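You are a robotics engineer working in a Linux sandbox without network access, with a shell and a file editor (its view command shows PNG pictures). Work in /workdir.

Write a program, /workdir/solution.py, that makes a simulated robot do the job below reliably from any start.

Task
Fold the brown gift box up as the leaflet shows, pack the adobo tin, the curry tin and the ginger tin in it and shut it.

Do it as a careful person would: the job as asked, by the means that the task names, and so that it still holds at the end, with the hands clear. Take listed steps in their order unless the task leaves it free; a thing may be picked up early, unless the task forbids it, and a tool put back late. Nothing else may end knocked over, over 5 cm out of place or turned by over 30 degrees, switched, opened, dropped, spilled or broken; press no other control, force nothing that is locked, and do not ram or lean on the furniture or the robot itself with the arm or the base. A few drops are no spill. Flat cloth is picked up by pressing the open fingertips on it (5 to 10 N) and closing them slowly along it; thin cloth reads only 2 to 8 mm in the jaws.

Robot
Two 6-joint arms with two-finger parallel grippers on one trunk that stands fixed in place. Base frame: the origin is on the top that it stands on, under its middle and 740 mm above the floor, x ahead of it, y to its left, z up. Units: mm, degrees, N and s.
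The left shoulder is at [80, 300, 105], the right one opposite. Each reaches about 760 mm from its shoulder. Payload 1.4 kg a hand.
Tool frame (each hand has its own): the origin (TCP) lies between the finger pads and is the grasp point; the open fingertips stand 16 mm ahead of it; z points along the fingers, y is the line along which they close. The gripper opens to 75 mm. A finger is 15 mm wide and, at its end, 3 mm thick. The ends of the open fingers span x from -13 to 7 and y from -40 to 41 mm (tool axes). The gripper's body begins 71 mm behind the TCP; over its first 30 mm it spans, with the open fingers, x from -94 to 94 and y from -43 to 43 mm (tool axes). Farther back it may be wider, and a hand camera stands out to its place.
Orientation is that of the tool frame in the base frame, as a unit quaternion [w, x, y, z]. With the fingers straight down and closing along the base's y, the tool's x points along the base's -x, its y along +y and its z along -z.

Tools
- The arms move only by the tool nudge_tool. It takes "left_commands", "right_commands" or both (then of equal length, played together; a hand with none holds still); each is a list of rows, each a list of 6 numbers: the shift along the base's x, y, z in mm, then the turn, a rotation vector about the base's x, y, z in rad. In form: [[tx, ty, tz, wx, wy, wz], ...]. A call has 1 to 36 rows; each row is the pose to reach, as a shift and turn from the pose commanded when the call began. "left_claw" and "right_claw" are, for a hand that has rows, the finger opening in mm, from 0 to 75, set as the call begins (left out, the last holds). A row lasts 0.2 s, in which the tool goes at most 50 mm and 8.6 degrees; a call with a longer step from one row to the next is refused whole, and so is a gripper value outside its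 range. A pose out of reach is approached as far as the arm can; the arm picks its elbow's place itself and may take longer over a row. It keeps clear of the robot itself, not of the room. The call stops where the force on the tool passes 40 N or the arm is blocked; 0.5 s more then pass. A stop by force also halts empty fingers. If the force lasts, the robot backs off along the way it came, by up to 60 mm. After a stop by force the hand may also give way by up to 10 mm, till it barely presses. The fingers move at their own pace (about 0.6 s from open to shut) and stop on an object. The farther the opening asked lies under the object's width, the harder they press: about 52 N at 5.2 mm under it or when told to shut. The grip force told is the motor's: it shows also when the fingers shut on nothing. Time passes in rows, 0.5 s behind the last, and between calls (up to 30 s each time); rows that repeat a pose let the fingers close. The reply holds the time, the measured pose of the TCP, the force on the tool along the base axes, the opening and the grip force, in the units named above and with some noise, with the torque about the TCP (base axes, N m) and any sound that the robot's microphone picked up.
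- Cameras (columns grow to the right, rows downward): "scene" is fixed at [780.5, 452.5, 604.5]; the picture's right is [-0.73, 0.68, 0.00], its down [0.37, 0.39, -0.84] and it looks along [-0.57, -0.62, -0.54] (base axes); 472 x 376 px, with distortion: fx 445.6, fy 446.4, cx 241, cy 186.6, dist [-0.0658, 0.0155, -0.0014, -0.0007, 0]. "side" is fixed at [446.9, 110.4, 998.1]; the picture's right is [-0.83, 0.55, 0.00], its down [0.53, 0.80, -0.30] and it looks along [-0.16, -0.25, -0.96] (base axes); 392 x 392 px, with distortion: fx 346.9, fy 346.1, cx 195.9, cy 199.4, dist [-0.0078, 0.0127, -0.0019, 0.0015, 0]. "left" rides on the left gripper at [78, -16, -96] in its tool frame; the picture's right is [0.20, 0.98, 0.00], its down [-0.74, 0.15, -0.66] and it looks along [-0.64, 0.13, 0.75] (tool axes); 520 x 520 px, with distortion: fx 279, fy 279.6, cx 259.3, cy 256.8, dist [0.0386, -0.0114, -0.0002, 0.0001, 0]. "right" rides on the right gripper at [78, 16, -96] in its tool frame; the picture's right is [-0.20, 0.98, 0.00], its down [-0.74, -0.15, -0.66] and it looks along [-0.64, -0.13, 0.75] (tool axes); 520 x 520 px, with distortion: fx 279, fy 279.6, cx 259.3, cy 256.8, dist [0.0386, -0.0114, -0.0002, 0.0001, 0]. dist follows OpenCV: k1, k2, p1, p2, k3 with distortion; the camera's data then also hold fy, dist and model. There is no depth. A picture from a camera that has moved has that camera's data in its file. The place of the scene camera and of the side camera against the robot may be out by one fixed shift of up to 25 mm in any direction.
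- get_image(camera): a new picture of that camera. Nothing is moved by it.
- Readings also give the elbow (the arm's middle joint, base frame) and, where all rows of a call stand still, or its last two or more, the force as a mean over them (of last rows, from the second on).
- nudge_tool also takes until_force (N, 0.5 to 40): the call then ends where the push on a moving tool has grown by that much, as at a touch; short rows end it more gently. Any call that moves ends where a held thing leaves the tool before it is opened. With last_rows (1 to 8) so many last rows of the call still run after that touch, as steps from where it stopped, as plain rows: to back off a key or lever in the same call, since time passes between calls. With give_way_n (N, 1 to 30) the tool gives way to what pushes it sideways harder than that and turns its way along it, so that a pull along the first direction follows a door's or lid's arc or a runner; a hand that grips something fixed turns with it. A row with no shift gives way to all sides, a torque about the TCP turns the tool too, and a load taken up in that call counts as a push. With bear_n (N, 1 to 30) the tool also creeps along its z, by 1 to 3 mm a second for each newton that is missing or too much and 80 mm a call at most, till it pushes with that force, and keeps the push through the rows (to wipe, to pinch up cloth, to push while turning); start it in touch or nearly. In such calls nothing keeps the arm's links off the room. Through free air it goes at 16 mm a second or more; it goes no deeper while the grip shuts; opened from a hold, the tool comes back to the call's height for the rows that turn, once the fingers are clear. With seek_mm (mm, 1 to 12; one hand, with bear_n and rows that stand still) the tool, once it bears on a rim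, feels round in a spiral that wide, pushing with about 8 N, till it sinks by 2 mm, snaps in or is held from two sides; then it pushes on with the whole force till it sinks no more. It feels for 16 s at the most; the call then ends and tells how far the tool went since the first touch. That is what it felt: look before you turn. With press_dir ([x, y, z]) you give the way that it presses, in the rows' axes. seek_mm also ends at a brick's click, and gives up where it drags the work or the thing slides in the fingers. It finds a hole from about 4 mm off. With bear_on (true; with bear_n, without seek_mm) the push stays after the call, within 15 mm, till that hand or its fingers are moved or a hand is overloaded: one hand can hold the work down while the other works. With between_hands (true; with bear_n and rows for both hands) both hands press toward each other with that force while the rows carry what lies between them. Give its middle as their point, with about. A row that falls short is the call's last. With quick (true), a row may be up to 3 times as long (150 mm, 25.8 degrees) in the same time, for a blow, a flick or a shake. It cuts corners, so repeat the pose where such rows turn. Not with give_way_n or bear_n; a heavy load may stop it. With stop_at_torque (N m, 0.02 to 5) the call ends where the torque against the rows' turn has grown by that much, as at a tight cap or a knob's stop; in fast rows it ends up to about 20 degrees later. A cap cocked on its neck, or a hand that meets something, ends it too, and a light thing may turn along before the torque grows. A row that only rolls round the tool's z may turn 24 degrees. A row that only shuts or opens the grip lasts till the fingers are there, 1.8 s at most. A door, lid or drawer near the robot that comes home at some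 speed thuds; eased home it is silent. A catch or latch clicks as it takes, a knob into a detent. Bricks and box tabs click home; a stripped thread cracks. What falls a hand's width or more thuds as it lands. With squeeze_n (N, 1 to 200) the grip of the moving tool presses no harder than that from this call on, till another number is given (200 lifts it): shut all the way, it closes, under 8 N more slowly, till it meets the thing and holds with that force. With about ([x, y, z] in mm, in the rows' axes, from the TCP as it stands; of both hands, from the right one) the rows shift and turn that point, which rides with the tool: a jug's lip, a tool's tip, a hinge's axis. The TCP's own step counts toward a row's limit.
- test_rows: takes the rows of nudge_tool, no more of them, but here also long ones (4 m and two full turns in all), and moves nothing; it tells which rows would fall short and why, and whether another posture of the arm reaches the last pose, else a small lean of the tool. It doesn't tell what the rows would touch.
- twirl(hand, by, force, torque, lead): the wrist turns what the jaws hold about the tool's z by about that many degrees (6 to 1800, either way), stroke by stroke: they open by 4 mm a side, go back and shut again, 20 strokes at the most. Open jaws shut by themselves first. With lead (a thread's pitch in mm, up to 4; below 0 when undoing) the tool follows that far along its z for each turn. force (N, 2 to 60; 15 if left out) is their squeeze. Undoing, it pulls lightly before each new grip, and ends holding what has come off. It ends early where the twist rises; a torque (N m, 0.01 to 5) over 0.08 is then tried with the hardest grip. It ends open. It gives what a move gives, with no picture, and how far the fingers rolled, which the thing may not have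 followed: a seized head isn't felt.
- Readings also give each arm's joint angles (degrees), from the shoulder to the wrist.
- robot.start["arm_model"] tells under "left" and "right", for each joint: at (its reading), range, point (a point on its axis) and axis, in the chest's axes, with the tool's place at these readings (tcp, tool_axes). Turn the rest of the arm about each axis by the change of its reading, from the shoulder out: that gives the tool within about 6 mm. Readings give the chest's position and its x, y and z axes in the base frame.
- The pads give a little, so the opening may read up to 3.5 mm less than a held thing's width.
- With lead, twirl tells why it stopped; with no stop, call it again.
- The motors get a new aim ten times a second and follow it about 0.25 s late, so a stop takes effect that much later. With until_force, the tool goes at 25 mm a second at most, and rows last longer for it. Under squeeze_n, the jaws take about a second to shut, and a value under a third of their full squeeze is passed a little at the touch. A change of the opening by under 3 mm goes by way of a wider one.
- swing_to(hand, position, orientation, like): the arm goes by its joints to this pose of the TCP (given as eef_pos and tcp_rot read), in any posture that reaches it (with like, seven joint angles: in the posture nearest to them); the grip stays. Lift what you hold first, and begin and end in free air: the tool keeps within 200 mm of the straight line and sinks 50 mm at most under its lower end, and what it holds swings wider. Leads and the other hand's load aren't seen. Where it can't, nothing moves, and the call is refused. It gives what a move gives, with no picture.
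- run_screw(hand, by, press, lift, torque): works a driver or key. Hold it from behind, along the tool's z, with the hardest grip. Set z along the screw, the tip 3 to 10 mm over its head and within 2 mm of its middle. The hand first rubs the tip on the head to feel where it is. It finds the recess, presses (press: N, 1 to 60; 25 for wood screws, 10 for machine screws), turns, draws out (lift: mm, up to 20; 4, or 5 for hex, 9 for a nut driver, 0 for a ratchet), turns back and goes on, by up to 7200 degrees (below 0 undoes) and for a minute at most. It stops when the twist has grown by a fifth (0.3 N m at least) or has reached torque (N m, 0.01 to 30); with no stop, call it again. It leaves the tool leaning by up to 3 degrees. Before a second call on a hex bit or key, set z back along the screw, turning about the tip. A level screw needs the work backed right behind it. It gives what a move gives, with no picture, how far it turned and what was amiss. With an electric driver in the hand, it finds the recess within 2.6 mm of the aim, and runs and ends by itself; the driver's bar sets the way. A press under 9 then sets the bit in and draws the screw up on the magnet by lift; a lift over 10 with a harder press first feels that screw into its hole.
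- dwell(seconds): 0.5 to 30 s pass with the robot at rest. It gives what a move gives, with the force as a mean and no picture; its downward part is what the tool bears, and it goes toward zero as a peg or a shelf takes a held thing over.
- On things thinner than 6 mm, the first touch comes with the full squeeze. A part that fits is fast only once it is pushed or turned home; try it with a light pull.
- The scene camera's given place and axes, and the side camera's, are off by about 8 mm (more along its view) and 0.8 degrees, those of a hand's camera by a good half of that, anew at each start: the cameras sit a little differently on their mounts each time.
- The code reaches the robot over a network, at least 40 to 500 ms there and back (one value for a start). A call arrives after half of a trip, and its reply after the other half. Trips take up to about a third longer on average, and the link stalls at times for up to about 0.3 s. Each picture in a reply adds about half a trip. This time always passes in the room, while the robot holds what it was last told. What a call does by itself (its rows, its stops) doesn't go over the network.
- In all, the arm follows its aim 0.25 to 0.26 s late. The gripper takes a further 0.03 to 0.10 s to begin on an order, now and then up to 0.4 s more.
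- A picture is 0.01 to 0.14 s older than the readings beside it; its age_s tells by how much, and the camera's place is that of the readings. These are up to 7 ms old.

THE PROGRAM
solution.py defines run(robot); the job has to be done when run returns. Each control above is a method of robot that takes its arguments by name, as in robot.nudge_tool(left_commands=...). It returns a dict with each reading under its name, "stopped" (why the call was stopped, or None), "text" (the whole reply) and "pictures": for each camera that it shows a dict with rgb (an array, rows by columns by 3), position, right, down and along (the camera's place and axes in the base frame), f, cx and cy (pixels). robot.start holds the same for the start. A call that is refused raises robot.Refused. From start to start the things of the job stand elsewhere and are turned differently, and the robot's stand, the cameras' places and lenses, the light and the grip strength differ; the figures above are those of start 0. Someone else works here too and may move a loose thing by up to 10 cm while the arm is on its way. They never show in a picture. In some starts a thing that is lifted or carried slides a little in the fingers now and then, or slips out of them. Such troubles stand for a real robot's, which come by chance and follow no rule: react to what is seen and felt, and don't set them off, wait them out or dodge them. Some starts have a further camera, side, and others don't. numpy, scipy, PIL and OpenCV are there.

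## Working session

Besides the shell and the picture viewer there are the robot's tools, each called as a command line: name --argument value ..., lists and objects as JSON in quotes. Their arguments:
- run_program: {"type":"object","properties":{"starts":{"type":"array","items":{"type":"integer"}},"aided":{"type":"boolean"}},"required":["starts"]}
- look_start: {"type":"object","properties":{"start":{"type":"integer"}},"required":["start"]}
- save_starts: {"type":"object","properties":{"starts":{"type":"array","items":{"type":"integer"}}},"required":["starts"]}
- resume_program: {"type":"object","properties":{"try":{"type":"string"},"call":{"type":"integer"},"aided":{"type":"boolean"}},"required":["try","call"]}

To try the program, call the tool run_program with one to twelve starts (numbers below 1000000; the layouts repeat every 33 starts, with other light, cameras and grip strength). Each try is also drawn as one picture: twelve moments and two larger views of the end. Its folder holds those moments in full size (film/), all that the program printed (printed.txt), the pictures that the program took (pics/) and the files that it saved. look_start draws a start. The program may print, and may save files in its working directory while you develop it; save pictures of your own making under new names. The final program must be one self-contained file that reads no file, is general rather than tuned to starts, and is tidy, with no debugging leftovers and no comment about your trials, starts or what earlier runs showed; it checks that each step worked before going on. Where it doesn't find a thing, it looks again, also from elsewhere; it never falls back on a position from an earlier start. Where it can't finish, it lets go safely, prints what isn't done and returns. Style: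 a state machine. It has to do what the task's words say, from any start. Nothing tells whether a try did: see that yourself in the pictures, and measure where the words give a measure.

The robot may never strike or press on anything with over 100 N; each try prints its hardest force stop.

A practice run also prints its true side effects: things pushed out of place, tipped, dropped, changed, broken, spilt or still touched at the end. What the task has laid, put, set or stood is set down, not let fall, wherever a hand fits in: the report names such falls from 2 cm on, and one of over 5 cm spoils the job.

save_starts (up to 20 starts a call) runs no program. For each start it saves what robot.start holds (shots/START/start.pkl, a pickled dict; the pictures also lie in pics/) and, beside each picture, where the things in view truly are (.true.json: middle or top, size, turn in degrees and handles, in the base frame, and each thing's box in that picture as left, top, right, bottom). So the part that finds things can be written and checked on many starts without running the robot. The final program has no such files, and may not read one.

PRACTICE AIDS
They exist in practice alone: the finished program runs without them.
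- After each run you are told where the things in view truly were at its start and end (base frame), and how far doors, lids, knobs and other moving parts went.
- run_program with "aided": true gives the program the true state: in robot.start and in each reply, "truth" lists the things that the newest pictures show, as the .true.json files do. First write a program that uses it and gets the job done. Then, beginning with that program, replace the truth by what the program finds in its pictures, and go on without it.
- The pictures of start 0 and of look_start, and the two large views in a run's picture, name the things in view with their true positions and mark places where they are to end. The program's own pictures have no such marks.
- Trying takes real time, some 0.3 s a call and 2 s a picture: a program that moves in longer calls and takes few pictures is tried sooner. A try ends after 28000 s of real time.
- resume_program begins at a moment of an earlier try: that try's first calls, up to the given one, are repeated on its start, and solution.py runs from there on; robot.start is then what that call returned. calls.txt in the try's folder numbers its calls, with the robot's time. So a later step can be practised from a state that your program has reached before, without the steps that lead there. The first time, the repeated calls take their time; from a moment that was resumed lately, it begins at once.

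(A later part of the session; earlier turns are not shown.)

```bash
cd /workdir; cat tmp/blk.py; cat tmp/x.py; cat dev/b.sh; cat dev/debug.py
```

```text
exec(open('dev/load.py').read())
import re
ok=[]
for d in sorted(sum((glob.glob(f'runs/{int(r):03d}_*') for r in sys.argv[1:]),[])):
    L=rlog(d); S=L['start']; zero={h:Arm(S['arm_model'][h],np.array(S['chest position'])) for h in HANDS}
    for e in L['log']:
        if e['kind']!='nudge_tool': continue
        m=re.search(r"row (\d+) \((left|right) hand\): the arm was blocked",e['reply']['stopped'] or '')
        for h in HANDS:
            if h+'_commands' not in e['args']: continue
            r=np.array(e['args'][h+'_commands']); s=zero[h].read(e['sent'][0][h]); q=zero[h].solve(Aim(s.place+r[:,:3],turn(np.degrees(r[:,3:]))@s.axes))[0]
            i=int(m[1])-1 if m else -1; a=rq(e['reply'],h); A,B=zero[h].read(q[i]),zero[h].read(a); mm,deg=norm(A.place-B.place),norm(turn_between(A.axes,B.axes))
            t=f"{d[5:]} {e['n']} {h[0]} row{i+1}/{len(r)} dq{(q[i]-a).round()} mm{mm:.0f} deg{deg:.0f} step{norm(r[i,:3]-r[i-1,:3]):.0f} F{np.round(e['reply'][h+'_wrist_force'])}"
            if m and m[2]==h: print('BLK',t)
            elif not e['reply']['stopped'] and 'short' not in e['reply']['text']: ok.append((mm,deg,t))
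for k in (0,1):
    for o in sorted(ok,key=lambda o:-o[k])[:7]: print('ok ',o[2])

_cb = crease_back
_run = run
def run(robot):
    push = (11, 14, 17)[int(robot.start["right_eef_pos"][2] * 10) % 3]; note(f"push {push}")
    globals()["crease_back"] = lambda grip, p: _cb(grip, push)
    _run(robot)
SETBACKS = 1
_hs = Job.hold_side
def _stop(self): raise SystemError("first side done")
Job.hold_side = _stop
#!/bin/bash
# b.sh [extra files]: development build
cd /workdir; cat src/*.py dev/debug.py "$@" > solution.py; python3 -c "exec(open('solution.py').read())"


# ---- development layer (never part of the final program)
import base64, io, pickle, time, zlib, traceback
np.set_printoptions(suppress=True, precision=1, linewidth=200)


class Recorder:
    Refused = Exception

    def __init__(self, robot):
        self._robot, self.start, self.log, self.n, self.truth, self.job = robot, robot.start, [], 0, {}, None
        self.Refused = robot.Refused
        self.take(robot.start)

    def take(self, reply):
        for t in reply.get("truth") or []:
            self.truth[t["name"].replace("brown gift box ", "")] = dict(t, n=self.n)

    def __getattr__(self, name):
        def call(**args):
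            reply = getattr(self._robot, name)(**args)
            self.n += 1
            self.take(reply)
            body = self.job.body if self.job else None
            self.log.append({"n": self.n, "kind": name, "args": args, "reply": {k: v for k, v in reply.items() if k != "pictures"},
                             "sent": body and copy.deepcopy((body.sent, body.goal, body.lead)), "mean": body and self.job.world.mean.copy(),
                             "cov": name == "get_image" and body and self.job.world.covariance.astype(np.float32)})
            for line in reply["text"].split("\n"):
                if any(w in line for w in ("short by", "heard")) and name != "test_rows": note(f"   !! {self.n} {line[-70:]}")
            if reply["stopped"]: note(f"   STOP {self.n} {reply['stopped'][:130]}")
            return reply
        return call


class Loader(pickle.Unpickler):
    def find_class(self, module, name):
        return globals()[name] if name in OWN else super().find_class(module, name)


OWN = [k for k, v in list(globals().items()) if isinstance(v, type) and v.__module__ == Trouble.__module__]


class Dumper(pickle.Pickler):
    def persistent_id(self, obj):
        if isinstance(obj, type) and obj.__name__ in OWN: return "c" + obj.__name__
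        if isinstance(obj, Recorder): return "robot"
        if isinstance(obj, list) and len(obj) > 4 and isinstance(obj[0], View): return ("album", [])
        if isinstance(obj, np.ndarray) and obj.ndim == 3 and obj.size > 300000: return ("image", obj.shape)
        if isinstance(obj, dict) and "pictures" in obj: return ("reply", {k: v for k, v in obj.items() if k not in ("pictures", "truth")})


def dumped(job):
    out = io.BytesIO(); Dumper(out).dump(job); return zlib.compress(out.getvalue())


def loaded(data, robot):
    class L(pickle.Unpickler):
        def persistent_load(self, key):
            if key == "robot": return robot
            if isinstance(key, str): return globals()[key[1:]]
            return np.zeros(key[1], np.float32) if key[0] == "image" else key[1]
    return L(io.BytesIO(zlib.decompress(data))).load()


def short(name): return "".join(w[0] for w in name.split())


TRUE_NAMES = {"front": "front wall", "back": "back wall", "lid": "lid", "flap": "tuck flap"}
for _s in HANDS: TRUE_NAMES.update({f"{_s} {a}": f"{_s} {b}" for a, b in (("front ear", "front ear"), ("back ear", "back ear"), ("outer", "outer wall"), ("top", "wall top"), ("inner", "inner wall"), ("wing", "lid wing"))})


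def report(job, tag=""):
    rec, w = job.body.robot, job.world
    b = rec.truth.get("brown gift box"); p = w.mean[w.at["pose"]]
    text = f"{rec.n} {tag} {p[0]:.0f},{p[1]:.0f},{p[2] % 360:.0f}"
    if b: text += f" e{p[0] - b['centre'][0]:.0f},{p[1] - b['centre'][1]:.0f},{wrapped(p[2] - b['yaw']):.0f}" + (f" t{b['tilt']}" if b['tilt'] else "")
    for name, true in TRUE_NAMES.items():
        t = rec.truth.get(true, {}); t = t.get("now") if t.get("n", 0) > rec.n - 6 else None
        if abs(w.angle(name)) > 3 or abs(t or 0) > 3:
            last = SHOWN.get(name, (0, 0))
            if abs(w.angle(name) - last[0]) > 5 or (t is not None and abs(t - last[1]) > 5):
                text += f" {short(name) if ' ' in name else name[:2]}={w.angle(name):.0f}" + ("" if t is None else f"/{t:.0f}"); SHOWN[name] = (w.angle(name), last[1] if t is None else t)
    note(text)


SHOWN, NOTES, SNAP, STOP_AT = {}, [], None, None


def note(text): NOTES.append(text)


def traced(cls, name, after):
    plain = getattr(cls, name)
    def wrapper(self, *a, **k):
        out = plain(self, *a, **k); after(self, out, *a, **k); return out
    setattr(cls, name, wrapper)


traced(Worker, "locate", lambda job, out, *a, **k: (a or k.get("spread", 6) > 3) and report(job, "L"))
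traced(World, "read_creases", lambda w, out, *a: out and note("   unseen " + " ".join(map(short, out))))
traced(Worker, "station", lambda job, out, *a, **k: "sweep" in k or note(f"   station {out[0].round()} room {out[1]:.0f}"))
traced(World, "correct", lambda w, out, view, *a, **k: FITS.append((view.camera, out)))
FITS, DEFAULTS, SETBACKS = [], {"setbacks": 0, "ear_side": 0, "packer": "left", "load": None, "shut": False, "creased": True, "calibrated": list(HANDS)}, 3


def _said(self, *a):
    Exception.__init__(self, *a); st = traceback.extract_stack()[:-1]
    note(f"TROUBLE {a[0][:150]} @ " + " ".join(f.name for f in st if f.filename == st[-1].filename and f.name not in ("run", "step", "wrapper")))


Trouble.__init__ = _said
traced(Job, "note_tin", lambda job, out, name, place: note(f"   {name} at {job.frame(job.packer).inside(place).round()} true {job.body.robot.truth.get(name, {}).get('centre')}"))


def run(robot):
    rec = Recorder(robot)
    if SNAP:
        job = loaded(base64.b85decode(SNAP), rec); rec.n = job.calls
        if "left_joint angles" in robot.start: job.body.reply = robot.start
        for k, v in DEFAULTS.items(): job.__dict__.setdefault(k, v)
    else: job = Job(rec)
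    rec.job, line = job, []
    try:
        while job.state and job.state != STOP_AT:
            job.calls = rec.n; open(f"snap_{rec.n}_{job.state}.pkl", "wb").write(dumped(job))
            note(f"== {rec.n} {job.state}"); line.append(f"{rec.n}:{job.state}"); job.step()
            if job.setbacks > SETBACKS: break
        job.calls = rec.n; open(f"snap_{rec.n}_{job.state}.pkl", "wb").write(dumped(job))
    except Trouble as e:
        note(f"TROUBLE {rec.n} {e} " + " ".join(f.name + ":" + str(f.lineno) for f in traceback.extract_tb(e.__traceback__)[2:6]))
        for c in job.fixed: rec.get_image(camera=c)
        report(job, "end")
    except Exception:
        note(traceback.format_exc()[-900:])
    finally:
        open("notes.txt", "w").write("\n".join(NOTES) + "\n"); print(line[-1:], "setbacks", job.setbacks, f"cpu {time.process_time():.0f}")
        pickle.dump({"log": rec.log, "fits": FITS, "start": {k: v for k, v in robot.start.items() if k != "pictures"}}, open("log.pkl", "wb"))
```

```bash
cd /workdir; cat src/f_aims.py src/g_worker.py | head -c 29900
```

```text
# ----------------------------------------------------------------------------------------------------------- gestures
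# All aims are given in the box's frame (f, u, z), for a hand that works from the box's +u side.

class Stroke(NamedTuple):
    """A move through aims, with the finger opening that is set as it begins and the seconds to wait at its end."""
    aims: list
    claw: float = None
    mm: float = 25
    hold: int = 2
    wait: int = 0


def shutting(aim, mm=6):
    return Stroke([aim], claw=0, mm=mm, hold=4)


def aims_of(*gestures):
    return [aim for gesture in gestures for stroke in gesture for aim in stroke.aims]


def rising(degrees):
    """The direction that rises by this angle from +f, and beyond 90 degrees sinks toward -f."""
    return np.array([cosd(degrees), 0, sind(degrees)])


def poke(f, u, z, inward, backward=0, roll=0, force=(0, 0, 0), held=TIP):
    """Fingers from above, leaning inward and backward; their jaws close along u at roll 0 and along f at roll 90."""
    fingers = unit([-np.tan(np.radians(backward)), -np.tan(np.radians(inward)), -1])
    return Aim.of(np.array([f, u, z], float), fingers, np.cross([sind(roll), -cosd(roll), 0], fingers), force, held=held)


def ear_aim(ear, skew, wall=0, depth=38, height=30, offset=(0, 0, 0), force=(0, 0, 0), moment=(0, 0, 0)):
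    """A grip on the front ear from its free end, with the ear and the front wall at these angles."""
    out = ALONG * cosd(ear) + rising(wall + 90) * sind(ear)
    point = np.array([64, 100, 2]) + rising(wall) * height + out * depth + offset
    return Aim.of(point, rising(wall) * sind(skew) - out * cosd(skew), -rising(wall), force, moment, TCP)


DRAG_SPOTS = [Aim.of(np.array([f, u, 4.0]), -UP, camera) for u in (0, -60, 60) for f in (-15, -45) for camera in (ALONG, -ALONG)]
EAR_SPOT = np.array([50, 130, 0])
TAKE_EAR = [Stroke([ear_aim(45, 30, offset=(0, 45, 40))], claw=60),
            Stroke([ear_aim(45, 30, offset=(0, 45, -10)), ear_aim(45, 30, offset=(0, 0, -10))], mm=12),
            shutting(ear_aim(45, 30), 25)]
LIFT_EAR = [Stroke([ear_aim(70, 30, offset=(0, 0, 6)), ear_aim(90, 30, offset=(0, 0, 6))], mm=15)]
BEND_FRONT = [Stroke([ear_aim(85, -5, wall, 34, 26, force=(0, 0, -3), moment=(0, -0.5, 0)) for wall in (14, 30, 46, 62)], mm=15, hold=4)]


def take_raised_ear(angle):
    aim = ear_aim(angle, -5, 0, 34, 26)
    return [Stroke([aim.backed(50)], claw=40), Stroke([aim], mm=15), shutting(ear_aim(80, -5, 0, 34, 26))]


def wall_aim(u, skew, camera, force=(0, 0, 0)):
    """A grip on the upright front wall from above."""
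    return Aim.of(np.array([64, u, 36.0]), ALONG * sind(skew) - UP * cosd(skew), camera * ALONG, force)


HOLD_FRONT = wall_aim(60, -28, -1)


def take_wall(angle, u, skew, camera):
    """Straddles the front wall at its present angle and scoops it upright while the jaws shut."""
    aim = wall_aim(u, skew, camera)
    out = AHEAD * max(0, 64 * cosd(angle) - 25)
    return [Stroke([aim.shifted(out).backed(60)], claw=75),
            Stroke([aim.shifted(out + UP * 64 * (sind(angle) - 1))], mm=12),
            shutting(aim.pushing((0, 0, -3)))]


def lid_aim(wall, lid=0, u=80, dip=0, skew=20, above=0, force=(0, 0, 0), moment=(0, 0, 0), held=TIP):
    """A grip on the lid from its side, over the wing, with the back wall and the lid at these angles."""
    along, normal = rising(180 - wall - lid), rising(90 - wall - lid)
    point = np.array([-64, u, 2]) + 65 * rising(180 - wall) + 78 * along + above * normal
    return Aim.of(point, -(ALONG * cosd(skew) + along * sind(skew)) * cosd(dip) - normal * sind(dip), -along, force, moment, held)


def lower_finger(wall, lid, u, dip, skew, above):
    return lid_aim(wall, lid, u, dip, skew, above, held=TIP - 37.5 * ALONG)


WING_SPOT = np.array([-207, 180, 0])
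TAKE_FLAT_LID = [Stroke([lower_finger(0, 0, 185, 35, 0, 50)], claw=75),
                 Stroke([lower_finger(0, 0, 180, 35, 0, -16), lower_finger(0, 0, 122, 35, 0, -16)], mm=15),
                 Stroke([lower_finger(25, 10, 118, 15, 10, -5), lower_finger(25, 10, 115, 5, 20, -5), lower_finger(25, 10, 80, 0, 20, -8)], mm=15),
                 shutting(lid_aim(25, 5), 8)]


def take_raised_lid(wall, lid):
    return [Stroke([lid_aim(wall, lid).backed(110)], claw=60), Stroke([lid_aim(wall, lid)]), shutting(lid_aim(wall, lid))]


def loaded_lid(grip, wall, down, ahead):
    """A grip on the lid with a force that acts on the back wall's top, so that the lid's own crease stays straight."""
    force, top = np.array([ahead, 0, -down]), np.array([-64, grip.tip[1], 2]) + 60 * rising(180 - wall)
    return grip.pushing(force, np.cross(top - grip.tip, force) / 1000)


def raise_lid(start):
    return [Stroke([loaded_lid(lid_aim(wall), wall, down, ahead) for wall, down, ahead in ((45, 1, 2), (70, 3, 3), (92, 11, 3))
                    if wall > min(start, 80)], mm=20)]


def crease_back(grip, push):
    """Swings a grip on the lid round the back wall's crease as far over as that goes, and back to upright."""
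    start = math.degrees(math.atan2(-grip.axes[2, 0], grip.axes[0, 0]))

    def at(wall, down, ahead=0):
        return loaded_lid(grip.turned(turn(ALONG * (wall - start)), np.array([-64, 0, 2])), wall, down, ahead)
    return [Stroke([at(105, 12, 3), at(120, 12, 2), at(135, 12, 1), at(145, push)], mm=15, wait=45),
            Stroke([at(120, 7), at(100, 4), at(88, 2)], mm=20)]


def behind_ear(end, angle, radius):
    """The point (f, u) just outside the front (end 1) or back (end -1) ear of an upright wall."""
    return np.array([end * (64 - radius * sind(angle) + 4 * cosd(angle)), 100 + radius * cosd(angle) + 4 * sind(angle)])


def sweep_ears(inward, backward, start=0):
    """Pushes the back ear, which may be bent back to this angle, and the front ear round with the shut fingertips."""
    back = [poke(*behind_ear(-1, angle, radius) - (6, 0), 35, 57, max(lean, backward), -lean / 1.6, (cosd(angle), -1.3 * sind(angle), 0))
            for angle, radius, lean in ((0, 38, 0), (30, 42, 5), (60, 44, 15), (85, 44, 26), (115, 42, 38))]
    behind = min(-105, behind_ear(-1, start, 62)[0] - 16)
    front = [poke(*behind_ear(1, angle, 42), 28, inward, 0, 90, (-cosd(angle), -sind(angle), 0)) for angle in (0, 30, 60, 100)]
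    return [Stroke([poke(behind - 5, 195, 70, 57, backward)], claw=0),
            Stroke([poke(behind - 7, 170, 40, 57, backward), poke(behind, 136, 35, 57, backward)]),
            Stroke(back, mm=12, hold=12),
            Stroke([poke(-10, 160, 50, 50, 10), poke(30, 165, 95, inward, 0, 90), poke(95, 142, 90, inward, 0, 90)]),
            Stroke([poke(95, 138, 28, inward, 0, 90), *front], mm=15, hold=10),
            Stroke([poke(10, 155, 28, inward, 0, 90)])]


CREASE_EARS = [Stroke([poke(-4, 155, 25, 38, 0, 90)], claw=66),
               Stroke([poke(-4, u, 25, 38, 0, 90, (0, -push, 0)) for u, push in ((125, 0), (100, 3.5), (75, 3))], mm=12),
               Stroke([poke(-6, 55, 25, 35, 0, 90, (0, -1.5, 0))], claw=75, mm=8, hold=4, wait=25),
               Stroke([poke(0, 100, 25, 38, 0, 90), poke(0, 160, 35, 38, 0, 90)], claw=66)]
NUDGE_BACK = [Stroke([poke(-110, 170, 50, 60)], claw=0),
              Stroke([poke(-110, 90, 48, 60), poke(-75, 90, 48, 60), poke(-68, 90, 48, 60, force=(3, 0, 0))], mm=12),
              Stroke([poke(-95, 90, 48, 60), poke(-100, 170, 50, 60)], mm=12)]


def lift_side(backward):
    """Gets the shut fingertips under the side wall's free end, and raises the wall on them."""
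    return [Stroke([poke(0, 265, 50, 45, backward)], claw=0),
            Stroke([poke(0, 265, 12, 48, backward), poke(0, 215, 12, 50, backward)], mm=15),
            Stroke([poke(0, 205, 45, 50, backward)], mm=10),
            Stroke([poke(0, u, z, inward, 20, force=(0, -push, lift)) for u, z, inward, push, lift in
                    ((175, 75, 48, 0.7, 0.7), (145, 85, 42, 1.2, 0.5), (115, 95, 35, 1.7, 0))], mm=12)]


def over_top(angle, inward, gap, push=2.5):
    """The inner one of the open fingers pushes the inner wall round the wall's top."""
    return poke(0, 100 - 45 * sind(angle), 67 + 45 * cosd(angle), inward, 28, force=(0, -push * cosd(angle), -push * sind(angle)),
                held=TIP + gap / 2 * ALONG)


ROLL_SIDE = [Stroke([over_top(-8, 35, 60, 1.5)], claw=60, mm=10),
             Stroke([over_top(30, 28, 60), over_top(60, 18, 60), over_top(90, 10, 60)], mm=10),
             Stroke([over_top(120, 6, 50)], claw=50, mm=10, hold=0),
             Stroke([poke(0, 90, 30, 6, 28, force=(0, 0, -1))], claw=34, mm=10)]
RESUME_ROLL = [Stroke([poke(0, 125, 115, 35, 28, held=TIP + 30 * ALONG)], claw=60),
               Stroke([poke(0, u, 80, lean, 28, held=TIP + 30 * ALONG) for u, lean in ((110, 35), (60, 28))] + [over_top(90, 10, 60)], mm=10),
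               *ROLL_SIDE[2:]]
PINCH_SIDE = [Stroke([poke(0, 100, 36, 0, 28)], claw=24, mm=10), Stroke([poke(0, 100, 36, 0, 28)], claw=0, hold=6)]
SINK_SIDE = [Stroke([poke(0, 100, 26, 0, 28, force=(0, 0, -13))], mm=4, hold=3)]
PRESS_SIDE = [Stroke([poke(15, 100, 90, 15, 25)]), Stroke([poke(5, 82, 80, 45, 20)], claw=0),
              Stroke([poke(0, 82, 55, 45, 20), poke(0, 82, 50, 45, 20, force=(0, 0, -13))], mm=6, hold=3),
              Stroke([poke(0, 82, 55, 45, 20), poke(10, 120, 120, 40, 20)])]
SIDE_GRIP = poke(17, 100, 25, 0, 25)
TAKE_SIDE = [Stroke([poke(45, 104, 95, 12, 25)], claw=45), Stroke([SIDE_GRIP]), shutting(SIDE_GRIP)]

TIN_GRIP = np.array([0, 0, 8.0])
TIN_SPOTS = np.array([(3, -59), (3, -7), (3, 45)], float)


def put_tin(f, u):
    """The way in from beside the box, down onto its base and along that to a spot."""
    lean = np.interp(u, (-59, 45), (25, 12))

    def at(z, more=0, ahead=0, short=8, push=0):
        return poke(f + ahead, u + short + max(0, z - 30) * (32 - u) / 160, z, lean + more, 0, 90, (0, 0, -push), TIN_GRIP)
    gate = poke(45, 170 + 0.47 * (32 - u), 105, lean + 15, 0, 90, held=TIN_GRIP)
    return [gate, at(100, 12, 15 - f), at(55, 3), at(25), at(17), at(15, short=0), at(14, short=0, push=2)]


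def on_lid(lid, along, u, hinge=-66):
    """A point of the lid, which leans forward from upright by this angle."""
    return np.array([hinge, u, 67]) + along * rising(90 - lid)


def wing_aim(wing, lid, slant, along=80, depth=30, push=0):
    """A grip on the lid's wing from its free corner."""
    up, out = rising(90 - lid), ALONG * cosd(wing) + rising(-lid) * sind(wing)
    point = on_lid(lid, along, 92, np.interp(lid, (-5, 15), (-69, -66))) + out * depth
    return Aim.of(point, -out * cosd(slant) - up * sind(slant), out * sind(slant) - up * cosd(slant), (0, 0, -push))


def take_wing(lid, slant, wing=0):
    def before(along, depth, ahead):
        aim = wing_aim(max(wing, 25), lid, slant)
        return aim.shifted(wing_aim(wing, lid, slant, along, depth).tip + ahead * ramp(wing, 25, 0) * AHEAD - aim.tip)
    return [Stroke([before(95, 90, 12)], claw=70 if wing < 25 else 45), Stroke([before(80, 30, 8)], mm=15),
            shutting(wing_aim(max(wing, 22), lid, slant), 25)]


def lid_tip(lid, along=108, above=0, push=0):
    """The shut fingertips on the lid's outside."""
    f, u, z = on_lid(lid, along, 35) + (2.5 + above) * rising(180 - lid)
    return poke(f, u, z, 40, 22, 90, (0, 0, -push))


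CATCH_LID = [Stroke([poke(-10, 135, 145, 5, 50), poke(-15, 110, 180, 30, 25, 45)], claw=0),
             Stroke([lid_tip(44, 135, 25), lid_tip(45, 135, push=1.5)], mm=12)]
LOWER_LID = [Stroke([lid_tip(52, 121, push=3), lid_tip(60, 110, push=3)], mm=6)]
REACH_LID = [Stroke([lid_tip(68, above=25)], claw=0), Stroke([lid_tip(72)])]
PRESS_LID = [Stroke([lid_tip(80, push=2), lid_tip(90, push=3), lid_tip(91, push=8)], mm=8),
             Stroke([lid_tip(88), lid_tip(70, above=15), lid_tip(66, above=30)])]
STEADY = [Stroke([poke(-35, 125, 120, 25, 15)], claw=0), Stroke([poke(-35, 110, 76, 25, 15)]),
          Stroke([poke(-35, 96, 73, 25, 15), *(poke(-35, 97, 68, 25, 15, force=(0, 0, -push)) for push in (2, 11))], mm=6)]


def flap_aim(flap, lid, pull=0.0, moment=0.0):
    """A grip on the tuck flap from its side."""
    out = rising(90 - lid - flap)
    return Aim.of(on_lid(lid, 125.3, 76) + 38 * out, out * sind(13) - ALONG * cosd(13), out, pull * rising(180 - lid), (0, moment, 0))


def take_flap(lid, flap=0):
    aim = flap_aim(max(flap, 19), lid)
    around = aim.shifted(flap_aim(flap, lid).tip - aim.tip)
    return [Stroke([around.shifted((0, 55, 8))], claw=40), Stroke([around.shifted((0, 0, 5))]),
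            shutting(aim.shifted(flap_aim(max(flap, 19), lid - 3).tip - aim.tip))]


def tuck_flap(start=0):
    """Lifts the lid by its flap, bends the flap down, lowers it in behind the front wall and draws the fingers out."""
    return [Stroke([flap_aim(max(start, 28), 58, 1.4, 0.12), flap_aim(max(start, 50), 48, 2, 0.13)]),
            Stroke([flap_aim(flap, 48, 2, 0.03 + 0.002 * flap) for flap in np.linspace(max(start, 50), 108, 7)], hold=6),
            Stroke([flap_aim(108, 54, 1, 0.24), flap_aim(108, 60, 1, 0.24)], mm=8),
            Stroke([flap_aim(flap, lid, 0.3, 0.24) for flap, lid in ((107, 64), (106, 67), (104, 70))], mm=8),
            Stroke([flap_aim(95, 70, 0, 0.05)], mm=6),
            Stroke([flap_aim(95, 70)], claw=11),
            Stroke([flap_aim(95, 69).backed(25), flap_aim(95, 67).backed(60)], mm=8)]


# ------------------------------------------------------------------------------------------------------------ working

class Need(NamedTuple):
    """Aims that a hand has to reach from one side of the box."""
    hand: str
    aims: list
    side: int = 0


class Worker:
    """Looks at the table, gets the hands about on it and moves the box to where they can work on it.

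    The near arm is the one on whose side the box is worked on, and the far arm is the other.
    """
    BASE_CORNERS = np.array([(f, u, 0) for f in (-64, 64) for u in (-103, 103)], float)
    BOARD_BALLS = np.array([(f, u, -18) for f in (-25, 25) for u in np.linspace(-115, 115, 8)])

    def __init__(self, robot):
        self.body = Body(robot)
        self.world = World(self.body.arms)
        self.random = np.random.default_rng(1)
        self.views = {camera: View(camera, picture, self.body.joints(camera) if camera in HANDS else None, self.body.shape(camera))
                      for camera, picture in robot.start["pictures"].items()}
        self.fixed = [camera for camera in ("side", "scene") if camera in self.views]
        self.tins, self.board, self.edge = {}, None, None
        self.near, self.far, self.holders = "right", "left", set()

    def look(self, *cameras):
        """Takes pictures and corrects the estimate with them; gives how well the best one fits."""
        for camera in cameras:
            self.views[camera] = self.body.picture(camera)
        return max(self.world.correct(self.views[camera]) or 0 for camera in cameras)

    def things(self):
        centres = np.vstack([*self.tins.values(), *(self.board.points(self.BOARD_BALLS) if self.board else ()), (0, 0, -99)])
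        return Balls(centres, np.full(len(centres), 28.0))

    def planner(self, hand, gap=None, load=None):
        across = np.r_[self.things().centres[:, 1], -SIDE[self.near] * 490, -SIDE[self.far] * 320]
        bounds = np.array([(-110, across.min() - 130), (900, across.max() + 130)])
        return Planner(self.body, hand, self.world.box(), self.things(), bounds, max(self.body.gap(hand), gap or 0), load)

    def travel(self, hand, aim, claw=None, margin=25, load=None):
        self.body.follow(hand, self.planner(hand, claw, load).way(self.body.arms[hand].reach(aim), margin, self.random), claw)

    def park(self, hand):
        """Takes a hand to its own side, out of the other's way."""
        spots = [(x, y, z) for z in (130, 170) for y in ((470, 400, 330) if hand == self.near else (330, 300)) for x in (290, 240)]
        for x, y, z in spots:
            place = np.array([x, -SIDE[hand] * y, z], float)
            aim = Aim.of(place, -UP, self.body.arms[hand].foot - place)
            if self.planner(hand).clearance(self.body.arms[hand].solve(aim)[0]) > 25:
                break
        if norm(self.body.aim(hand).place - aim.place) > 20:
            self.travel(hand, aim)

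    def viewpoints(self, hand, targets, distances, margin):
        """Free and reachable joint readings at which a hand's camera faces one of these points."""
        count = 1500
        tilt, heading, roll = self.random.uniform([0, 0, 0], [65, 360, 360], (count, 3)).T
        axes = turn_about(2, heading) @ turn_about(1, 180 - tilt) @ turn_about(2, roll)
        distance = self.random.uniform(*distances, count)
        seen = np.c_[78 - 0.26 * distance, np.zeros(count), 0.97 * distance - 96]
        places = targets[self.random.integers(len(targets), size=count)] - np.einsum("nij,nj->ni", axes, seen)
        joints, room = self.body.arms[hand].solve(Aim(places, axes))
        joints = joints[room > 8]
        return joints[self.planner(hand, 75).clearance(joints) > margin] if len(joints) else joints

    def visit(self, hand, choices, worth, margin):
        """Goes to the best of these viewpoints to which there is a way; gives whether there was one."""
        for best in np.argsort(worth)[::-1][:4]:
            try:
                corners = self.planner(hand, 75).way(choices[best], margin, self.random)
            except Trouble:
                continue
            self.body.follow(hand, corners, 75)
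            return True
        return False

    def effort(self, hand, joints):
        return norm((joints - self.body.joints(hand)) * Planner.LEVERS)

    def inspect(self, hand, parts, margin=35):
        """Takes a picture from the viewpoint that tells most about these values; gives how well it fits."""
        choices = self.viewpoints(hand, self.world.box().rim(), (190, 340), margin)[:45]
        worth = [self.world.gain(self.views[hand].imagined(self.body.arms[hand], joints, self.body.shape(hand, joints)), parts)
                 - 0.002 * self.effort(hand, joints) for joints in choices]
        return self.look(hand) if self.visit(hand, choices, worth, margin) else 0

    def locate(self, *hands, spread=6, rocking=0.3, creases=None):
        """Finds the box again and measures these creases, given with their expected angles; these hands take a close look."""
        creases = creases or {}
        self.world.expect_angles(creases, 8)
        views = [self.body.picture(camera) for camera in self.fixed]
        self.world.track(views, spread, rocking)
        for hand in hands:
            self.inspect(hand, np.r_[self.world.at["pose"], self.world.at["creases"]])
            views.append(self.views[hand])
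        unseen = self.world.read_creases(views, creases)
        for hand in (hands * 2)[:2]:
            if unseen:
                self.inspect(hand, self.world.creases(*unseen))
                views.append(self.views[hand])
                unseen = self.world.read_creases(views, {name: creases[name] for name in unseen})
        if creases:
            self.world.correct(views[-1])

    def view_of(self, hand, target, margin=45):
        """A picture of a spot on the table, taken by a hand from a viewpoint near by."""
        choices = self.viewpoints(hand, np.array([target]), (220, 360), margin)
        steepness = -self.body.arms[hand].true(choices).axes[:, 2] @ [-0.64, 0, 0.75]
        self.visit(hand, choices, steepness - 0.0005 * self.effort(hand, choices), margin)
        return self.world.orient(self.body.picture(hand))

    def frame(self, hand, side=0):
        return Frame(self.world.pose, side or SIDE[hand])

    def perform(self, hand, gesture, side=0):
        frame = self.frame(hand, side)
        for stroke in gesture:
            self.body.move(hand, *map(frame.place, stroke.aims), mm=stroke.mm, claw=stroke.claw, hold=stroke.hold)
            self.body.wait(stroke.wait)

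    def approach(self, hand, gesture, side=0, load=None):
        """Goes through free air to where a gesture begins, and makes sure from there that the box is still in its place."""
        for _ in range(3):
            before = self.world.pose
            self.travel(hand, self.frame(hand, side).place(gesture[0].aims[0]), gesture[0].claw, load=load)
            if not self.holders:
                self.locate(spread=1.5, rocking=0.1)
            if not load:
                self.look(hand)
            if norm((self.world.pose - before) * [1, 1, 2]) < 15:
                return
        raise Trouble("the box does not stay in its place")

    def do(self, hand, gesture, side=0):
        self.approach(hand, gesture, side)
        self.perform(hand, gesture, side)

    def check_grip(self, hand, what, least=0.8, most=5.0):
        if not least < self.body.gap(hand) < most:
            raise Trouble(f"the {hand} hand has not got {what}")

    def take(self, hand, gesture, what, least=0.8, most=5.0, side=0):
        self.do(hand, gesture, side)
        self.check_grip(hand, what, least, most)
        self.holders.add(hand)

    def carry(self, hand, *stations, moment=0):
        """Slides the box through these poses by the grip that a hand has on it."""
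        held = Frame(self.world.pose).local(self.body.aim(hand)).shifted(2 * UP).pushing(-1.5 * UP, moment * UP)
        self.body.move(hand, *(Frame(station).place(held) for station in stations), mm=15, degrees=6)
        self.world.expect_pose(stations[-1], 10, 1.5)
        self.check_grip(hand, "the box any more", 0.8, 14)

    def seat(self, hand, push):
        """Presses the box down on the table by the grip that a hand has on it, and keeps up this push."""
        aim = self.body.aim(hand)
        self.body.move(hand, aim.shifted(-8 * UP).pushing(-16 * UP))
        self.body.move(hand, aim.shifted((self.body.pose(hand).place[2] + 2 - aim.place[2]) * UP).pushing(-push * UP), hold=1)

    def release(self, hand, claw=40, back=70, aside=(0, 0, 0)):
        self.holders.discard(hand)
        self.body.relax(hand)
        self.body.grip(hand, claw, hold=0, squeeze_n=200)
        for share in (1, 0.7, 0.4):
            clear = self.body.aim(hand).backed(back * share)
            try:
                return self.body.move(hand, clear, clear.shifted(np.multiply(aside, share)), hold=1)
            except Stopped:
                return None
            except Trouble:
                continue

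    def let_go(self, hand):
        """Frees a hand from whatever it may hold or touch."""
        if self.planner(hand).clearance(self.body.joints(hand)) < 15:
            self.release(hand, min(75, self.body.gap(hand) + 20), 55, 15 * UP)
        self.holders.discard(hand)

    def mirrored(self, pose):
        """A pose that is given for work on the robot's right, taken to the side where the work is."""
        x, y, yaw = pose
        return np.array([x, y, yaw] if self.near == "right" else [x, -y, 180 - yaw], float)

    def rooms(self, poses, needs):
        """For each pose of the box, the room that is left to the arms' limits and to the things around."""
        rooms = []
        for hand, aims, side in needs:
            frames, planner = Frame(poses, side or SIDE[hand]), self.planner(hand)
            for aim in map(frames.place, aims):
                joints, room = self.body.arms[hand].solve(aim)
                rooms += [2.5 * room, planner.fixed_clearance(self.body.balls(hand, joints, 40)) + 8]
                if norm(aim.force).max() > 7:
                    command = self.body.strained(hand, joints, aim.force, aim.moment)
                    rooms.append(trunk_clearance(self.body.balls(hand, command, 40)) + 12)
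        return rooms

    def floor_room(self, poses):
        """For each pose of the box, its distance from the board, the tins and what may stand behind the robot."""
        rims = Frame(poses).points(self.frame("right").inside(self.world.box().rim()[::6]))
        return np.minimum(Balls(rims, np.zeros(rims.shape[1])).gap_to(self.things()), rims[..., 0].min(-1) + 50)

    def station_rooms(self, poses, needs, jut):
        support = jut - self.edge.overhang(Frame(poses).points(self.BASE_CORNERS)).max(-1)
        return [self.floor_room(poses), support + 25, *self.rooms(poses, needs)]

    def station(self, wish, needs, freedom=(90, 160, 22), overhang=None, sweep=(0,), jut=-8, stay=False):
        """The pose near a wished one that suits these needs best, and the room that it leaves.

        An overhang (point, least, most) keeps a point of the box so far beyond the table's edge.  With a sweep, the box is
        to be turned by each of those angles as well.  The base's corners may jut out over the edge by so much.  The box
        may be allowed to stay where it is if that is good enough.
        """
        now = self.world.pose
        if stay and np.min(self.station_rooms(now[None], needs, jut)) > 14:
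            return now, 14
        best = wish = np.array([wish[0], wish[1], now[2] + wrapped(wish[2] - now[2])])
        for count, share in ((160, 1), (70, 0.4), (50, 0.15)):
            poses = best + self.random.uniform(-1, 1, (count, 3)) * freedom * share * (np.arange(count)[:, None] > 0)
            if overhang:
                beyond = self.edge.overhang(Frame(poses).point(overhang[0]))
                poses[:, :2] -= np.outer(beyond - np.clip(beyond, *overhang[1:]), self.edge.outward[:2])
            rooms = [self.floor_room(now + (poses - now) * part) + 30 * (1 - part) for part in (0.35, 0.7)]
            rooms = np.minimum(rooms + [room for angle in sweep for room in self.station_rooms(poses + [0, 0, angle], needs, jut)], 25)
            scores = rooms.min(0) + rooms.mean(0) - norm((poses - wish) * [1, 1, 3]) / 25
            best = poses[scores.argmax()]
        return best, rooms.min(0)[scores.argmax()]
```

```bash
cd /workdir; cat src/f_aims.py src/g_worker.py | tail -c +29901; head -c 20000 src/h_job.py
```

```text
# ------------------------------------------------------------------------------------------------------------ the job

class Job(Worker):
    """The state machine.  Each state is a method that does one step, checks it and names the next state."""
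    PATIENCE = 14
    LOOKOUTS = [(hand, np.array([x, -SIDE[hand] * y, 0.0])) for x, y in ((300, 150), (280, 560), (460, 300)) for hand in HANDS]

    def __init__(self, robot):
        super().__init__(robot)
        self.state, self.setbacks, self.album = "survey", 0, list(self.views.values())
        self.calibrated, self.creased, self.built, self.packed, self.load, self.shut = [], False, [], {}, None, False
        self.ear_side, self.camera_side, self.packer = 0, 1, "left"

    # ---- stations

    def ear_hand(self):
        """The hand and the side of the front ear that is nearest to the table's edge."""
        lead = self.frame("right").axes[:, 1] @ self.edge.outward
        self.ear_side = -1 if lead < 0.17 - 0.12 * self.ear_side else 1
        return NAME_OF[-self.ear_side], self.ear_side

    def ear_station(self):
        hand, side = self.ear_hand()
        needs = [Need(hand, aims_of(TAKE_EAR, LIFT_EAR), side)]
        return self.station(self.world.pose, needs, (0, 220, 0), (EAR_SPOT * [1, side, 1], 0, 0), jut=40)

    def regrip_station(self, hand, side):
        needs = [Need(hand, aims_of(LIFT_EAR, take_raised_ear(50)), side)]
        return self.station((*self.world.pose[:2], 90 + self.edge.heading), needs, (190, 200, 30))

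    def bend_station(self, hand, side):
        work = [*aims_of(take_raised_ear(80)[-1:], BEND_FRONT), BEND_FRONT[-1].aims[-1].backed(45).shifted(30 * UP)]
        needs = [Need(hand, work, side), Need(self.near, aims_of(take_wall(30, 0, 0, self.camera_side)))]
        return self.station(self.world.pose, needs, (120, 160, 25), stay=True)

    def turn_plan(self):
        """The camera's side, the place for turning the blank end for end and the angle to turn it by."""
        plans = []
        yaw = self.world.pose[2]
        ahead = (self.mirrored((0, 0, 288))[2] + self.edge.heading - yaw) % 360
        for camera in (1, -1):
            for angle in (ahead, ahead - 360):
                place, room = self.station((*self.mirrored((310, -170, 0))[:2], yaw), [Need(self.near, [wall_aim(0, 0, camera)])],
                                           (90, 220, 0), sweep=np.linspace(0, angle, 7))
                plans.append((room - abs(angle) / 40, camera, place, angle))
        return max(plans, key=lambda plan: plan[0])

    def lid_station(self):
        needs = [Need(self.near, [wall_aim(0, 0, self.camera_side)]),
                 Need(self.far, aims_of(TAKE_FLAT_LID, raise_lid(0), crease_back(lid_aim(92), 15)))]
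        wish = self.mirrored((355, -205, 288)) + [0, 0, self.edge.heading]
        return self.station(wish, needs, (60, 200, 20), (WING_SPOT * [1, SIDE[self.far], 1], 28, 70), jut=15)

    def side_gestures(self, hand):
        inward, backward, lean = (38, 0, 15) if hand == self.far else (20, 12, 25)
        return sweep_ears(inward, backward, self.world.angle(hand + " back ear")), lift_side(lean)

    def side_station(self, hand):
        hold, wish = (HOLD_FRONT, (305, -255, 268)) if hand == self.far else (SIDE_GRIP, (375, -165, 245))
        work = aims_of(*self.side_gestures(hand), CREASE_EARS, ROLL_SIDE, PRESS_SIDE, NUDGE_BACK if hand == self.far else [])
        return self.station(self.mirrored(wish), [Need(OTHER[hand], [hold]), Need(hand, work[::2])], jut=5)

    def packing_station(self):
        needs = [Need(self.far, [SIDE_GRIP]), Need(self.packer, [aim for spot in TIN_SPOTS for aim in put_tin(*spot)[::2]])]
        both, room = self.station(self.mirrored((350, -150, 256)), needs + self.wing_needs())
        return (both, room) if room > 16 else self.station(self.mirrored((310, -150, 268)), needs, stay=True)

    def slant(self, hand):
        return 45 if hand == self.far else 60

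    def wing_needs(self):
        return [Need(hand, [*aims_of(take_wing(-5, self.slant(hand))), *(wing_aim(wing, -5, self.slant(hand)) for wing in (70, 98))])
                for hand in HANDS]

    def wing_station(self):
        return self.station(self.mirrored((360, -150, 252)), [*self.wing_needs(), Need(self.far, [SIDE_GRIP])], stay=True)

    def tuck_station(self):
        needs = [*(Need(hand, [wing_aim(98, 45, self.slant(hand))]) for hand in HANDS),
                 Need(self.near, aims_of(CATCH_LID, PRESS_LID[:1], STEADY[1:])), Need(self.far, aims_of(take_flap(70), tuck_flap())[::2])]
        return self.station(self.mirrored((365, -150, 266)), needs, jut=0)

    # ---- looking

    def find_blank(self):
        self.world.expect_pose((280, 0, 90), 20, 0.02)
        self.world.expect_pose(self.world.search(self.album, np.array([290, 0, 180]), (170, 450, 180)), 25, 0.02)
        return max(self.world.correct(view) or 0 for view in sorted(self.album, key=lambda view: view.camera in HANDS)) > 0.55

    def find_surroundings(self):
        """Finds the table's edge, the tins and the board that they stand on in a row; gives whether all were found."""
        views = [self.world.orient(view) for view in self.album]
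        self.edge = TableEdge.find(views, self.world.box())
        for name in TINS:
            for choice in ([view for view in views if view.camera in self.fixed], views):
                place = find_tin(choice, name, np.array([200, 150, 0]), 620, 4, edge=self.edge)
                if place is not None:
                    self.tins[name] = place
                    break
        if len(self.tins) < len(TINS) or not self.edge:
            return False
        places = np.array(list(self.tins.values()))[:, :2]
        along = np.linalg.svd(places - places.mean(0))[2][0]
        self.board = Frame((*places.mean(0), math.degrees(math.atan2(along[1], along[0]))))
        return True

    def look_round(self, found):
        """Adds pictures from more and more places to the album until a search succeeds in them."""
        for hand, spot in self.LOOKOUTS:
            if found():
                return
            self.album += [self.view_of(hand, spot), *map(self.body.picture, self.fixed)]
            self.park(hand)
        if not found():
            raise Trouble("the blank, a tin or the table's edge is not in sight")

    def floor_under(self, place):
        if self.is_inside(place):
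            return CARD
        return BOARD_HEIGHT if (abs(self.board.inside(place)[:2]) < (50, 140)).all() else 0

    def is_inside(self, place):
        return len(self.built) == 2 and (abs(Frame(self.world.pose).inside(place)[:2]) < (52, 84)).all()

    def spot_tin(self, views, name, centre, reach):
        """Where the views show a tin within reach of a centre, on the board, on the table or in the box; else None."""
        views = [self.world.orient(view) for view in views]
        rough = find_tin(views, name, centre, reach, 2 + reach // 200, CARD, self.edge)
        return rough if rough is None else find_tin(views, name, rough, 20, 1.5, self.floor_under(rough))

    def seek_tin(self, name, centre):
        """Looks for a tin with the fixed cameras, then with a hand, round where it should be, in the box and all over."""
        place = self.spot_tin(map(self.body.picture, self.fixed), name, centre, 600)
        for hand, spot in [(self.packer, centre), (self.packer, self.world.box().centre), *self.LOOKOUTS]:
            if place is not None:
                return place
            place = self.spot_tin([self.view_of(hand, spot)], name, spot, 300)
            if hand != self.packer:
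                self.park(hand)
        raise Trouble(f"the {name} is not in sight")

    def calibrate(self, hand):
        """Measures an arm's true geometry from pictures of the flat blank."""
        views = [self.views[hand]]
        for _ in range(7):
            self.inspect(hand, np.r_[self.world.at[hand + " arm"], self.world.at[hand]], 50)
            views.append(self.views[hand])
        self.world.sight_fingertips(views)
        self.park(hand)
        self.album += views[1:]
        self.calibrated.append(hand)

    def lid_lean(self):
        return self.world.angle("back") + self.world.angle("lid") - 90

    def present(self, *names):
        return {name: self.world.angle(name) for name in names}

    def is_rolled(self, hand):
        """Whether the inner wall of a hand's side has been rolled over before."""
        return self.world.angle(hand + " top") + self.world.angle(hand + " inner") > 60

    def confirm(self, name, least):
        if self.world.angle(name) < least:
            raise Trouble(f"the crease '{name}' stands at only {self.world.angle(name):.0f} degrees")

    # ---- states

    def survey(self):
        """Finds the things, chooses the side to work on and measures the arms."""
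        if not self.calibrated:
            self.look_round(self.find_blank)
            self.look_round(self.find_surroundings)
            self.packer = "left" if self.board.origin[1] > 0 else "right"
            middle = (self.world.pose[1] + self.board.origin[1]) / 2
            self.near = self.packer if abs(middle) > 270 else OTHER[self.packer]
            self.far, self.camera_side = OTHER[self.near], SIDE[self.near]
        for hand in (self.near, self.far):
            if hand not in self.calibrated:
                self.calibrate(hand)
        self.look(*self.fixed)
        self.look_round(self.find_surroundings)
        return "drag_to_edge"

    def drag_to_edge(self):
        """Slides the blank until a front ear hangs over the table's edge, where a finger fits under it."""
        for _ in range(7):
            station, _ = self.ear_station()
            way = (station - self.world.pose) * [1, 1, 0]
            if -20 < way @ self.edge.outward < 7 and norm(way) < 40:
                return "lift_ear"
            self.drag(way - 5 * unit(way))
        raise Trouble("the blank does not slide to the table's edge")

    def drag_plan(self, way):
        """The hand and the spot on the base for dragging the blank, and as much of the way as that hand can go."""
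        plans = []
        for hand in HANDS:
            for spot in DRAG_SPOTS:
                shares = np.array([0, 0.35, 0.7, 1])
                rooms = np.min(self.rooms(self.world.pose + np.outer(shares, way), [Need(hand, [spot, spot.shifted(45 * UP)], 1)]), axis=0)
                plans += [(min(*rooms[:i + 1], 20) + 15 * shares[i] - norm(spot.tip) / 30, hand, spot, shares[i]) for i in (1, 2, 3)]
        _, hand, spot, share = max(plans, key=lambda plan: plan[0])
        return hand, Frame(self.world.pose).place(spot), way * share

    def drag(self, way):
        before, (hand, spot, way) = self.world.pose, self.drag_plan(way)
        self.park(OTHER[hand])
        self.travel(hand, spot.shifted(45 * UP), 75)
        self.locate(spread=3, rocking=0.02)
        if norm(self.world.pose - before) > 15:
            return
        pull = spot.pushing(14 * (0.7 * unit(way) - UP))
        self.body.move(hand, spot.shifted(8 * UP), hold=0)
        self.body.move(hand, spot.pushing(-14 * UP), mm=6)
        self.body.move(hand, pull, pull.shifted(way), mm=15)
        self.body.relax(hand)
        self.body.move(hand, self.body.aim(hand).shifted(60 * UP))
        self.world.expect_pose(before + 0.8 * way, 20)
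        self.locate(hand, spread=6 + 0.15 * norm(way), rocking=0.02)

    def lift_ear(self):
        """Takes the overhanging ear, folds it up and pulls the blank back onto the table by it."""
        hand, side = self.ear_hand()
        ear = NAME_OF[side] + " front ear"
        self.park(OTHER[hand])
        self.take(hand, TAKE_EAR, "the ear", side=side)
        self.perform(hand, LIFT_EAR, side)
        self.world.expect_angles({ear: 88}, 5)
        self.carry(hand, self.regrip_station(hand, side)[0])
        self.release(hand, 50, 50)
        self.locate(hand, spread=12, creases={ear: 50})
        self.confirm(ear, 25)
        return "bend_front"

    def bend_front(self):
        """Folds the front wall up by its raised ear."""
        side = max(NAME_OF, key=lambda side: self.world.angle(NAME_OF[side] + " front ear"))
        hand, ear = NAME_OF[-side], NAME_OF[side] + " front ear"
        self.take(hand, take_raised_ear(self.world.angle(ear)), "the ear", side=side)
        self.carry(hand, self.bend_station(hand, side)[0])
        self.perform(hand, BEND_FRONT, side)
        self.release(hand, 30, 45, 30 * UP)
        self.locate(hand, spread=12, creases={"front": 31, ear: 49})
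        self.confirm("front", 18)
        return "turn_round"

    def hold_front(self, u, skew, camera):
        self.take(self.near, take_wall(self.world.angle("front"), u, skew, camera), "the front wall")
        self.world.expect_angles({"front": 88}, 3)

    def turn_round(self):
        """Turns the blank by its front wall, so that the lid lies away from the robot with a wing over the table's edge."""
        _, self.camera_side, place, angle = self.turn_plan()
        self.park(self.far)
        self.hold_front(0, 0, self.camera_side)
        if abs(angle) > 30:
            self.carry(self.near, place)
            self.carry(self.near, *(place + [0, 0, part] for part in np.linspace(0, angle, 11)[1:]), moment=0.1 * np.sign(angle))
        self.carry(self.near, self.lid_station()[0])
        self.seat(self.near, 8)
        self.locate(self.far, spread=12, rocking=1)
        return "raise_back"

    def raise_back(self):
        """Folds the back wall up by the lid."""
        back = self.world.angle("back")
        self.take(self.far, TAKE_FLAT_LID if back < 20 else take_raised_lid(back, self.world.angle("lid")), "the lid")
        self.perform(self.far, raise_lid(back))
        self.release(self.near, 60, 85)
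        self.world.expect_angles({"lid": 0}, 5)
        self.locate(self.near, spread=10, rocking=1, creases={"back": 92, "front": 50})
        self.confirm("back", 70)
        return "crease_back"

    def crease_back(self):
        """Bends the back wall far over for a while, so that it stays upright afterwards."""
        self.perform(self.far, crease_back(self.frame(self.far).local(self.body.pose(self.far)), 15))
        self.release(self.far, 60, 100)
        self.world.expect_angles({"lid": 0, "left wing": 0, "right wing": 0}, 4)
        self.locate(*HANDS, spread=6, creases={"back": 85, "front": 48, "left back ear": -20, "right back ear": -20})
        self.confirm("back", 75)
        self.creased = True
        return "fold_ears"

    def side_hand(self):
        """The hand whose side of the box is the next to build."""
        return self.near if self.built else self.far

    def hold_side(self):
        self.take(self.far, TAKE_SIDE, "the side wall", 5, 14)

    def present_side(self, hand):
        """The other hand takes the box, if it hasn't got it, and holds it down where this one can build its side."""
        if OTHER[hand] in self.holders:
            return
        self.park(hand)
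        if self.built:
            self.hold_side()
        else:
            self.hold_front(60, -28, -1)
        self.carry(OTHER[hand], self.side_station(hand)[0])
        self.seat(OTHER[hand], 12)
        self.locate(hand, spread=10, rocking=0.6, creases=self.present(hand + " back ear"))

    def fold_ears(self):
        """Folds both ears of a side far in, so that they stay square to their walls."""
        hand = self.side_hand()
        ears = (hand + " front ear", hand + " back ear")
        self.present_side(hand)
        self.do(hand, self.side_gestures(hand)[0])
        self.perform(hand, CREASE_EARS)
        self.locate(hand, spread=3, creases={"back": 82, **dict.fromkeys(ears, 95)})
        for ear in ears:
            self.confirm(ear, 82)
        return "roll_side"

    def raise_side(self, hand):
        """The holding hand tips the box, which lifts the side wall's free end so that the other gets under it."""
        holder, lift = OTHER[hand], self.side_gestures(hand)[1]
        self.approach(hand, lift)
        frame, held = self.frame(hand), self.body.aim(holder)
        self.body.move(holder, held.turned(turn(9 * SIDE[hand] * frame.axes[:, 0]), frame.point((0, -103, 0))).pushing())
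        self.perform(hand, lift[1:2])
        self.body.play({hand: self.body.line(hand, [frame.place(lift[2].aims[0])], 10), holder: self.body.line(holder, [held.pushing(), held], 10)})
        self.perform(hand, lift[3:])

    def sink_tabs(self, hand):
        """Pinches the doubled wall, which brings its tabs over their slots, and slides down it until they click."""
        clicks = self.body.clicks
        for squeeze in (8, 6, 11, 8):
            self.body.grip(hand, 24, hold=0, squeeze_n=200)
            self.perform(hand, PINCH_SIDE)
            if 5 < self.body.gap(hand) < 11:
                self.body.grip(hand, 0, hold=3, squeeze_n=squeeze)
                self.perform(hand, SINK_SIDE)
            self.body.relax(hand)
            if self.body.clicks > clicks:
                break
        self.check_grip(hand, "the doubled side wall", 5, 11)
        self.body.grip(hand, 30, squeeze_n=200)
        self.perform(hand, PRESS_SIDE)
        if self.body.clicks == clicks:
            raise Trouble("the side wall's tabs have not clicked")

    def roll_side(self):
        """Raises the outer wall, rolls the inner wall over the ears and presses its tabs home."""
        hand = self.side_hand()
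        self.present_side(hand)
        if not self.built:
            self.do(hand, NUDGE_BACK)
        if self.is_rolled(hand):
            self.do(hand, RESUME_ROLL)
        else:
            self.raise_side(hand)
            self.perform(hand, ROLL_SIDE)
        self.world.expect_angles({hand + " outer": 55, hand + " top": 48, hand + " inner": 65}, 8)
        self.sink_tabs(hand)
        self.world.expect_angles({f"{hand} {panel}": 90 for panel in ("front ear", "back ear", "top", "inner")}, 1.5)
        self.world.expect_angles({hand + " outer": 90, "front": 86, "back": 86}, 3)
        self.release(OTHER[hand])
        self.locate(hand, creases={hand + " outer": 90})
        self.confirm(hand + " outer", 80)
        self.built.append(hand)
        return "fetch_tin" if len(self.built) == 2 else "fold_ears"

    def shift_box(self, station):
        if norm((station - self.world.pose) * [1, 1, 3]) > 25:
            self.park(self.near)
            self.hold_side()
            self.carry(self.far, station)
            self.seat(self.far, 3)
            self.release(self.far, 35)
            self.locate(self.far, spread=10)

    def tin_grip(self, place, axes):
        """A grip on a tin with the lean of these axes, from the direction that leaves most room."""
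        turned = turn_about(2, np.arange(0, 360, 10.0)) @ axes
        grips = Aim(place + 2 * UP - turned @ TIN_GRIP, turned)
        planner, rooms = self.planner(self.packer), []
        for lift in (0, 70):
            joints, room = self.body.arms[self.packer].solve(grips.shifted(lift * UP))
            shape = self.body.balls(self.packer, joints, 75)
            rooms += [room, 2 * planner.fixed_clearance(shape) + 25, 2 * planner.box.gap_to(shape.part(MOVING)) + 15]
        best = (np.minimum(rooms, 40).min(0) + 0.1 * np.minimum(rooms, 60).mean(0)).argmax()
        return Aim(grips.place[best], turned[best])

    def free_spot(self):
        """The farthest of the tins' usual spots in the box that is free, else the freest place."""
        spots = np.vstack([TIN_SPOTS, [(f, u) for f in (-3, 12, 22) for u in range(-59, 50, 9)]])
        taken = np.array([(0, 999), *self.packed.values()])
        distances = norm(spots[:, None] + (0, 8) - taken).min(1)
        return spots[np.minimum(distances, 44).argmax()]

    def note_tin(self, name, place):
        self.tins.pop(name, None)
        if self.is_inside(place):
            self.packed[name] = self.frame(self.packer).inside(place)[:2]
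        else:
            self.tins[name
```

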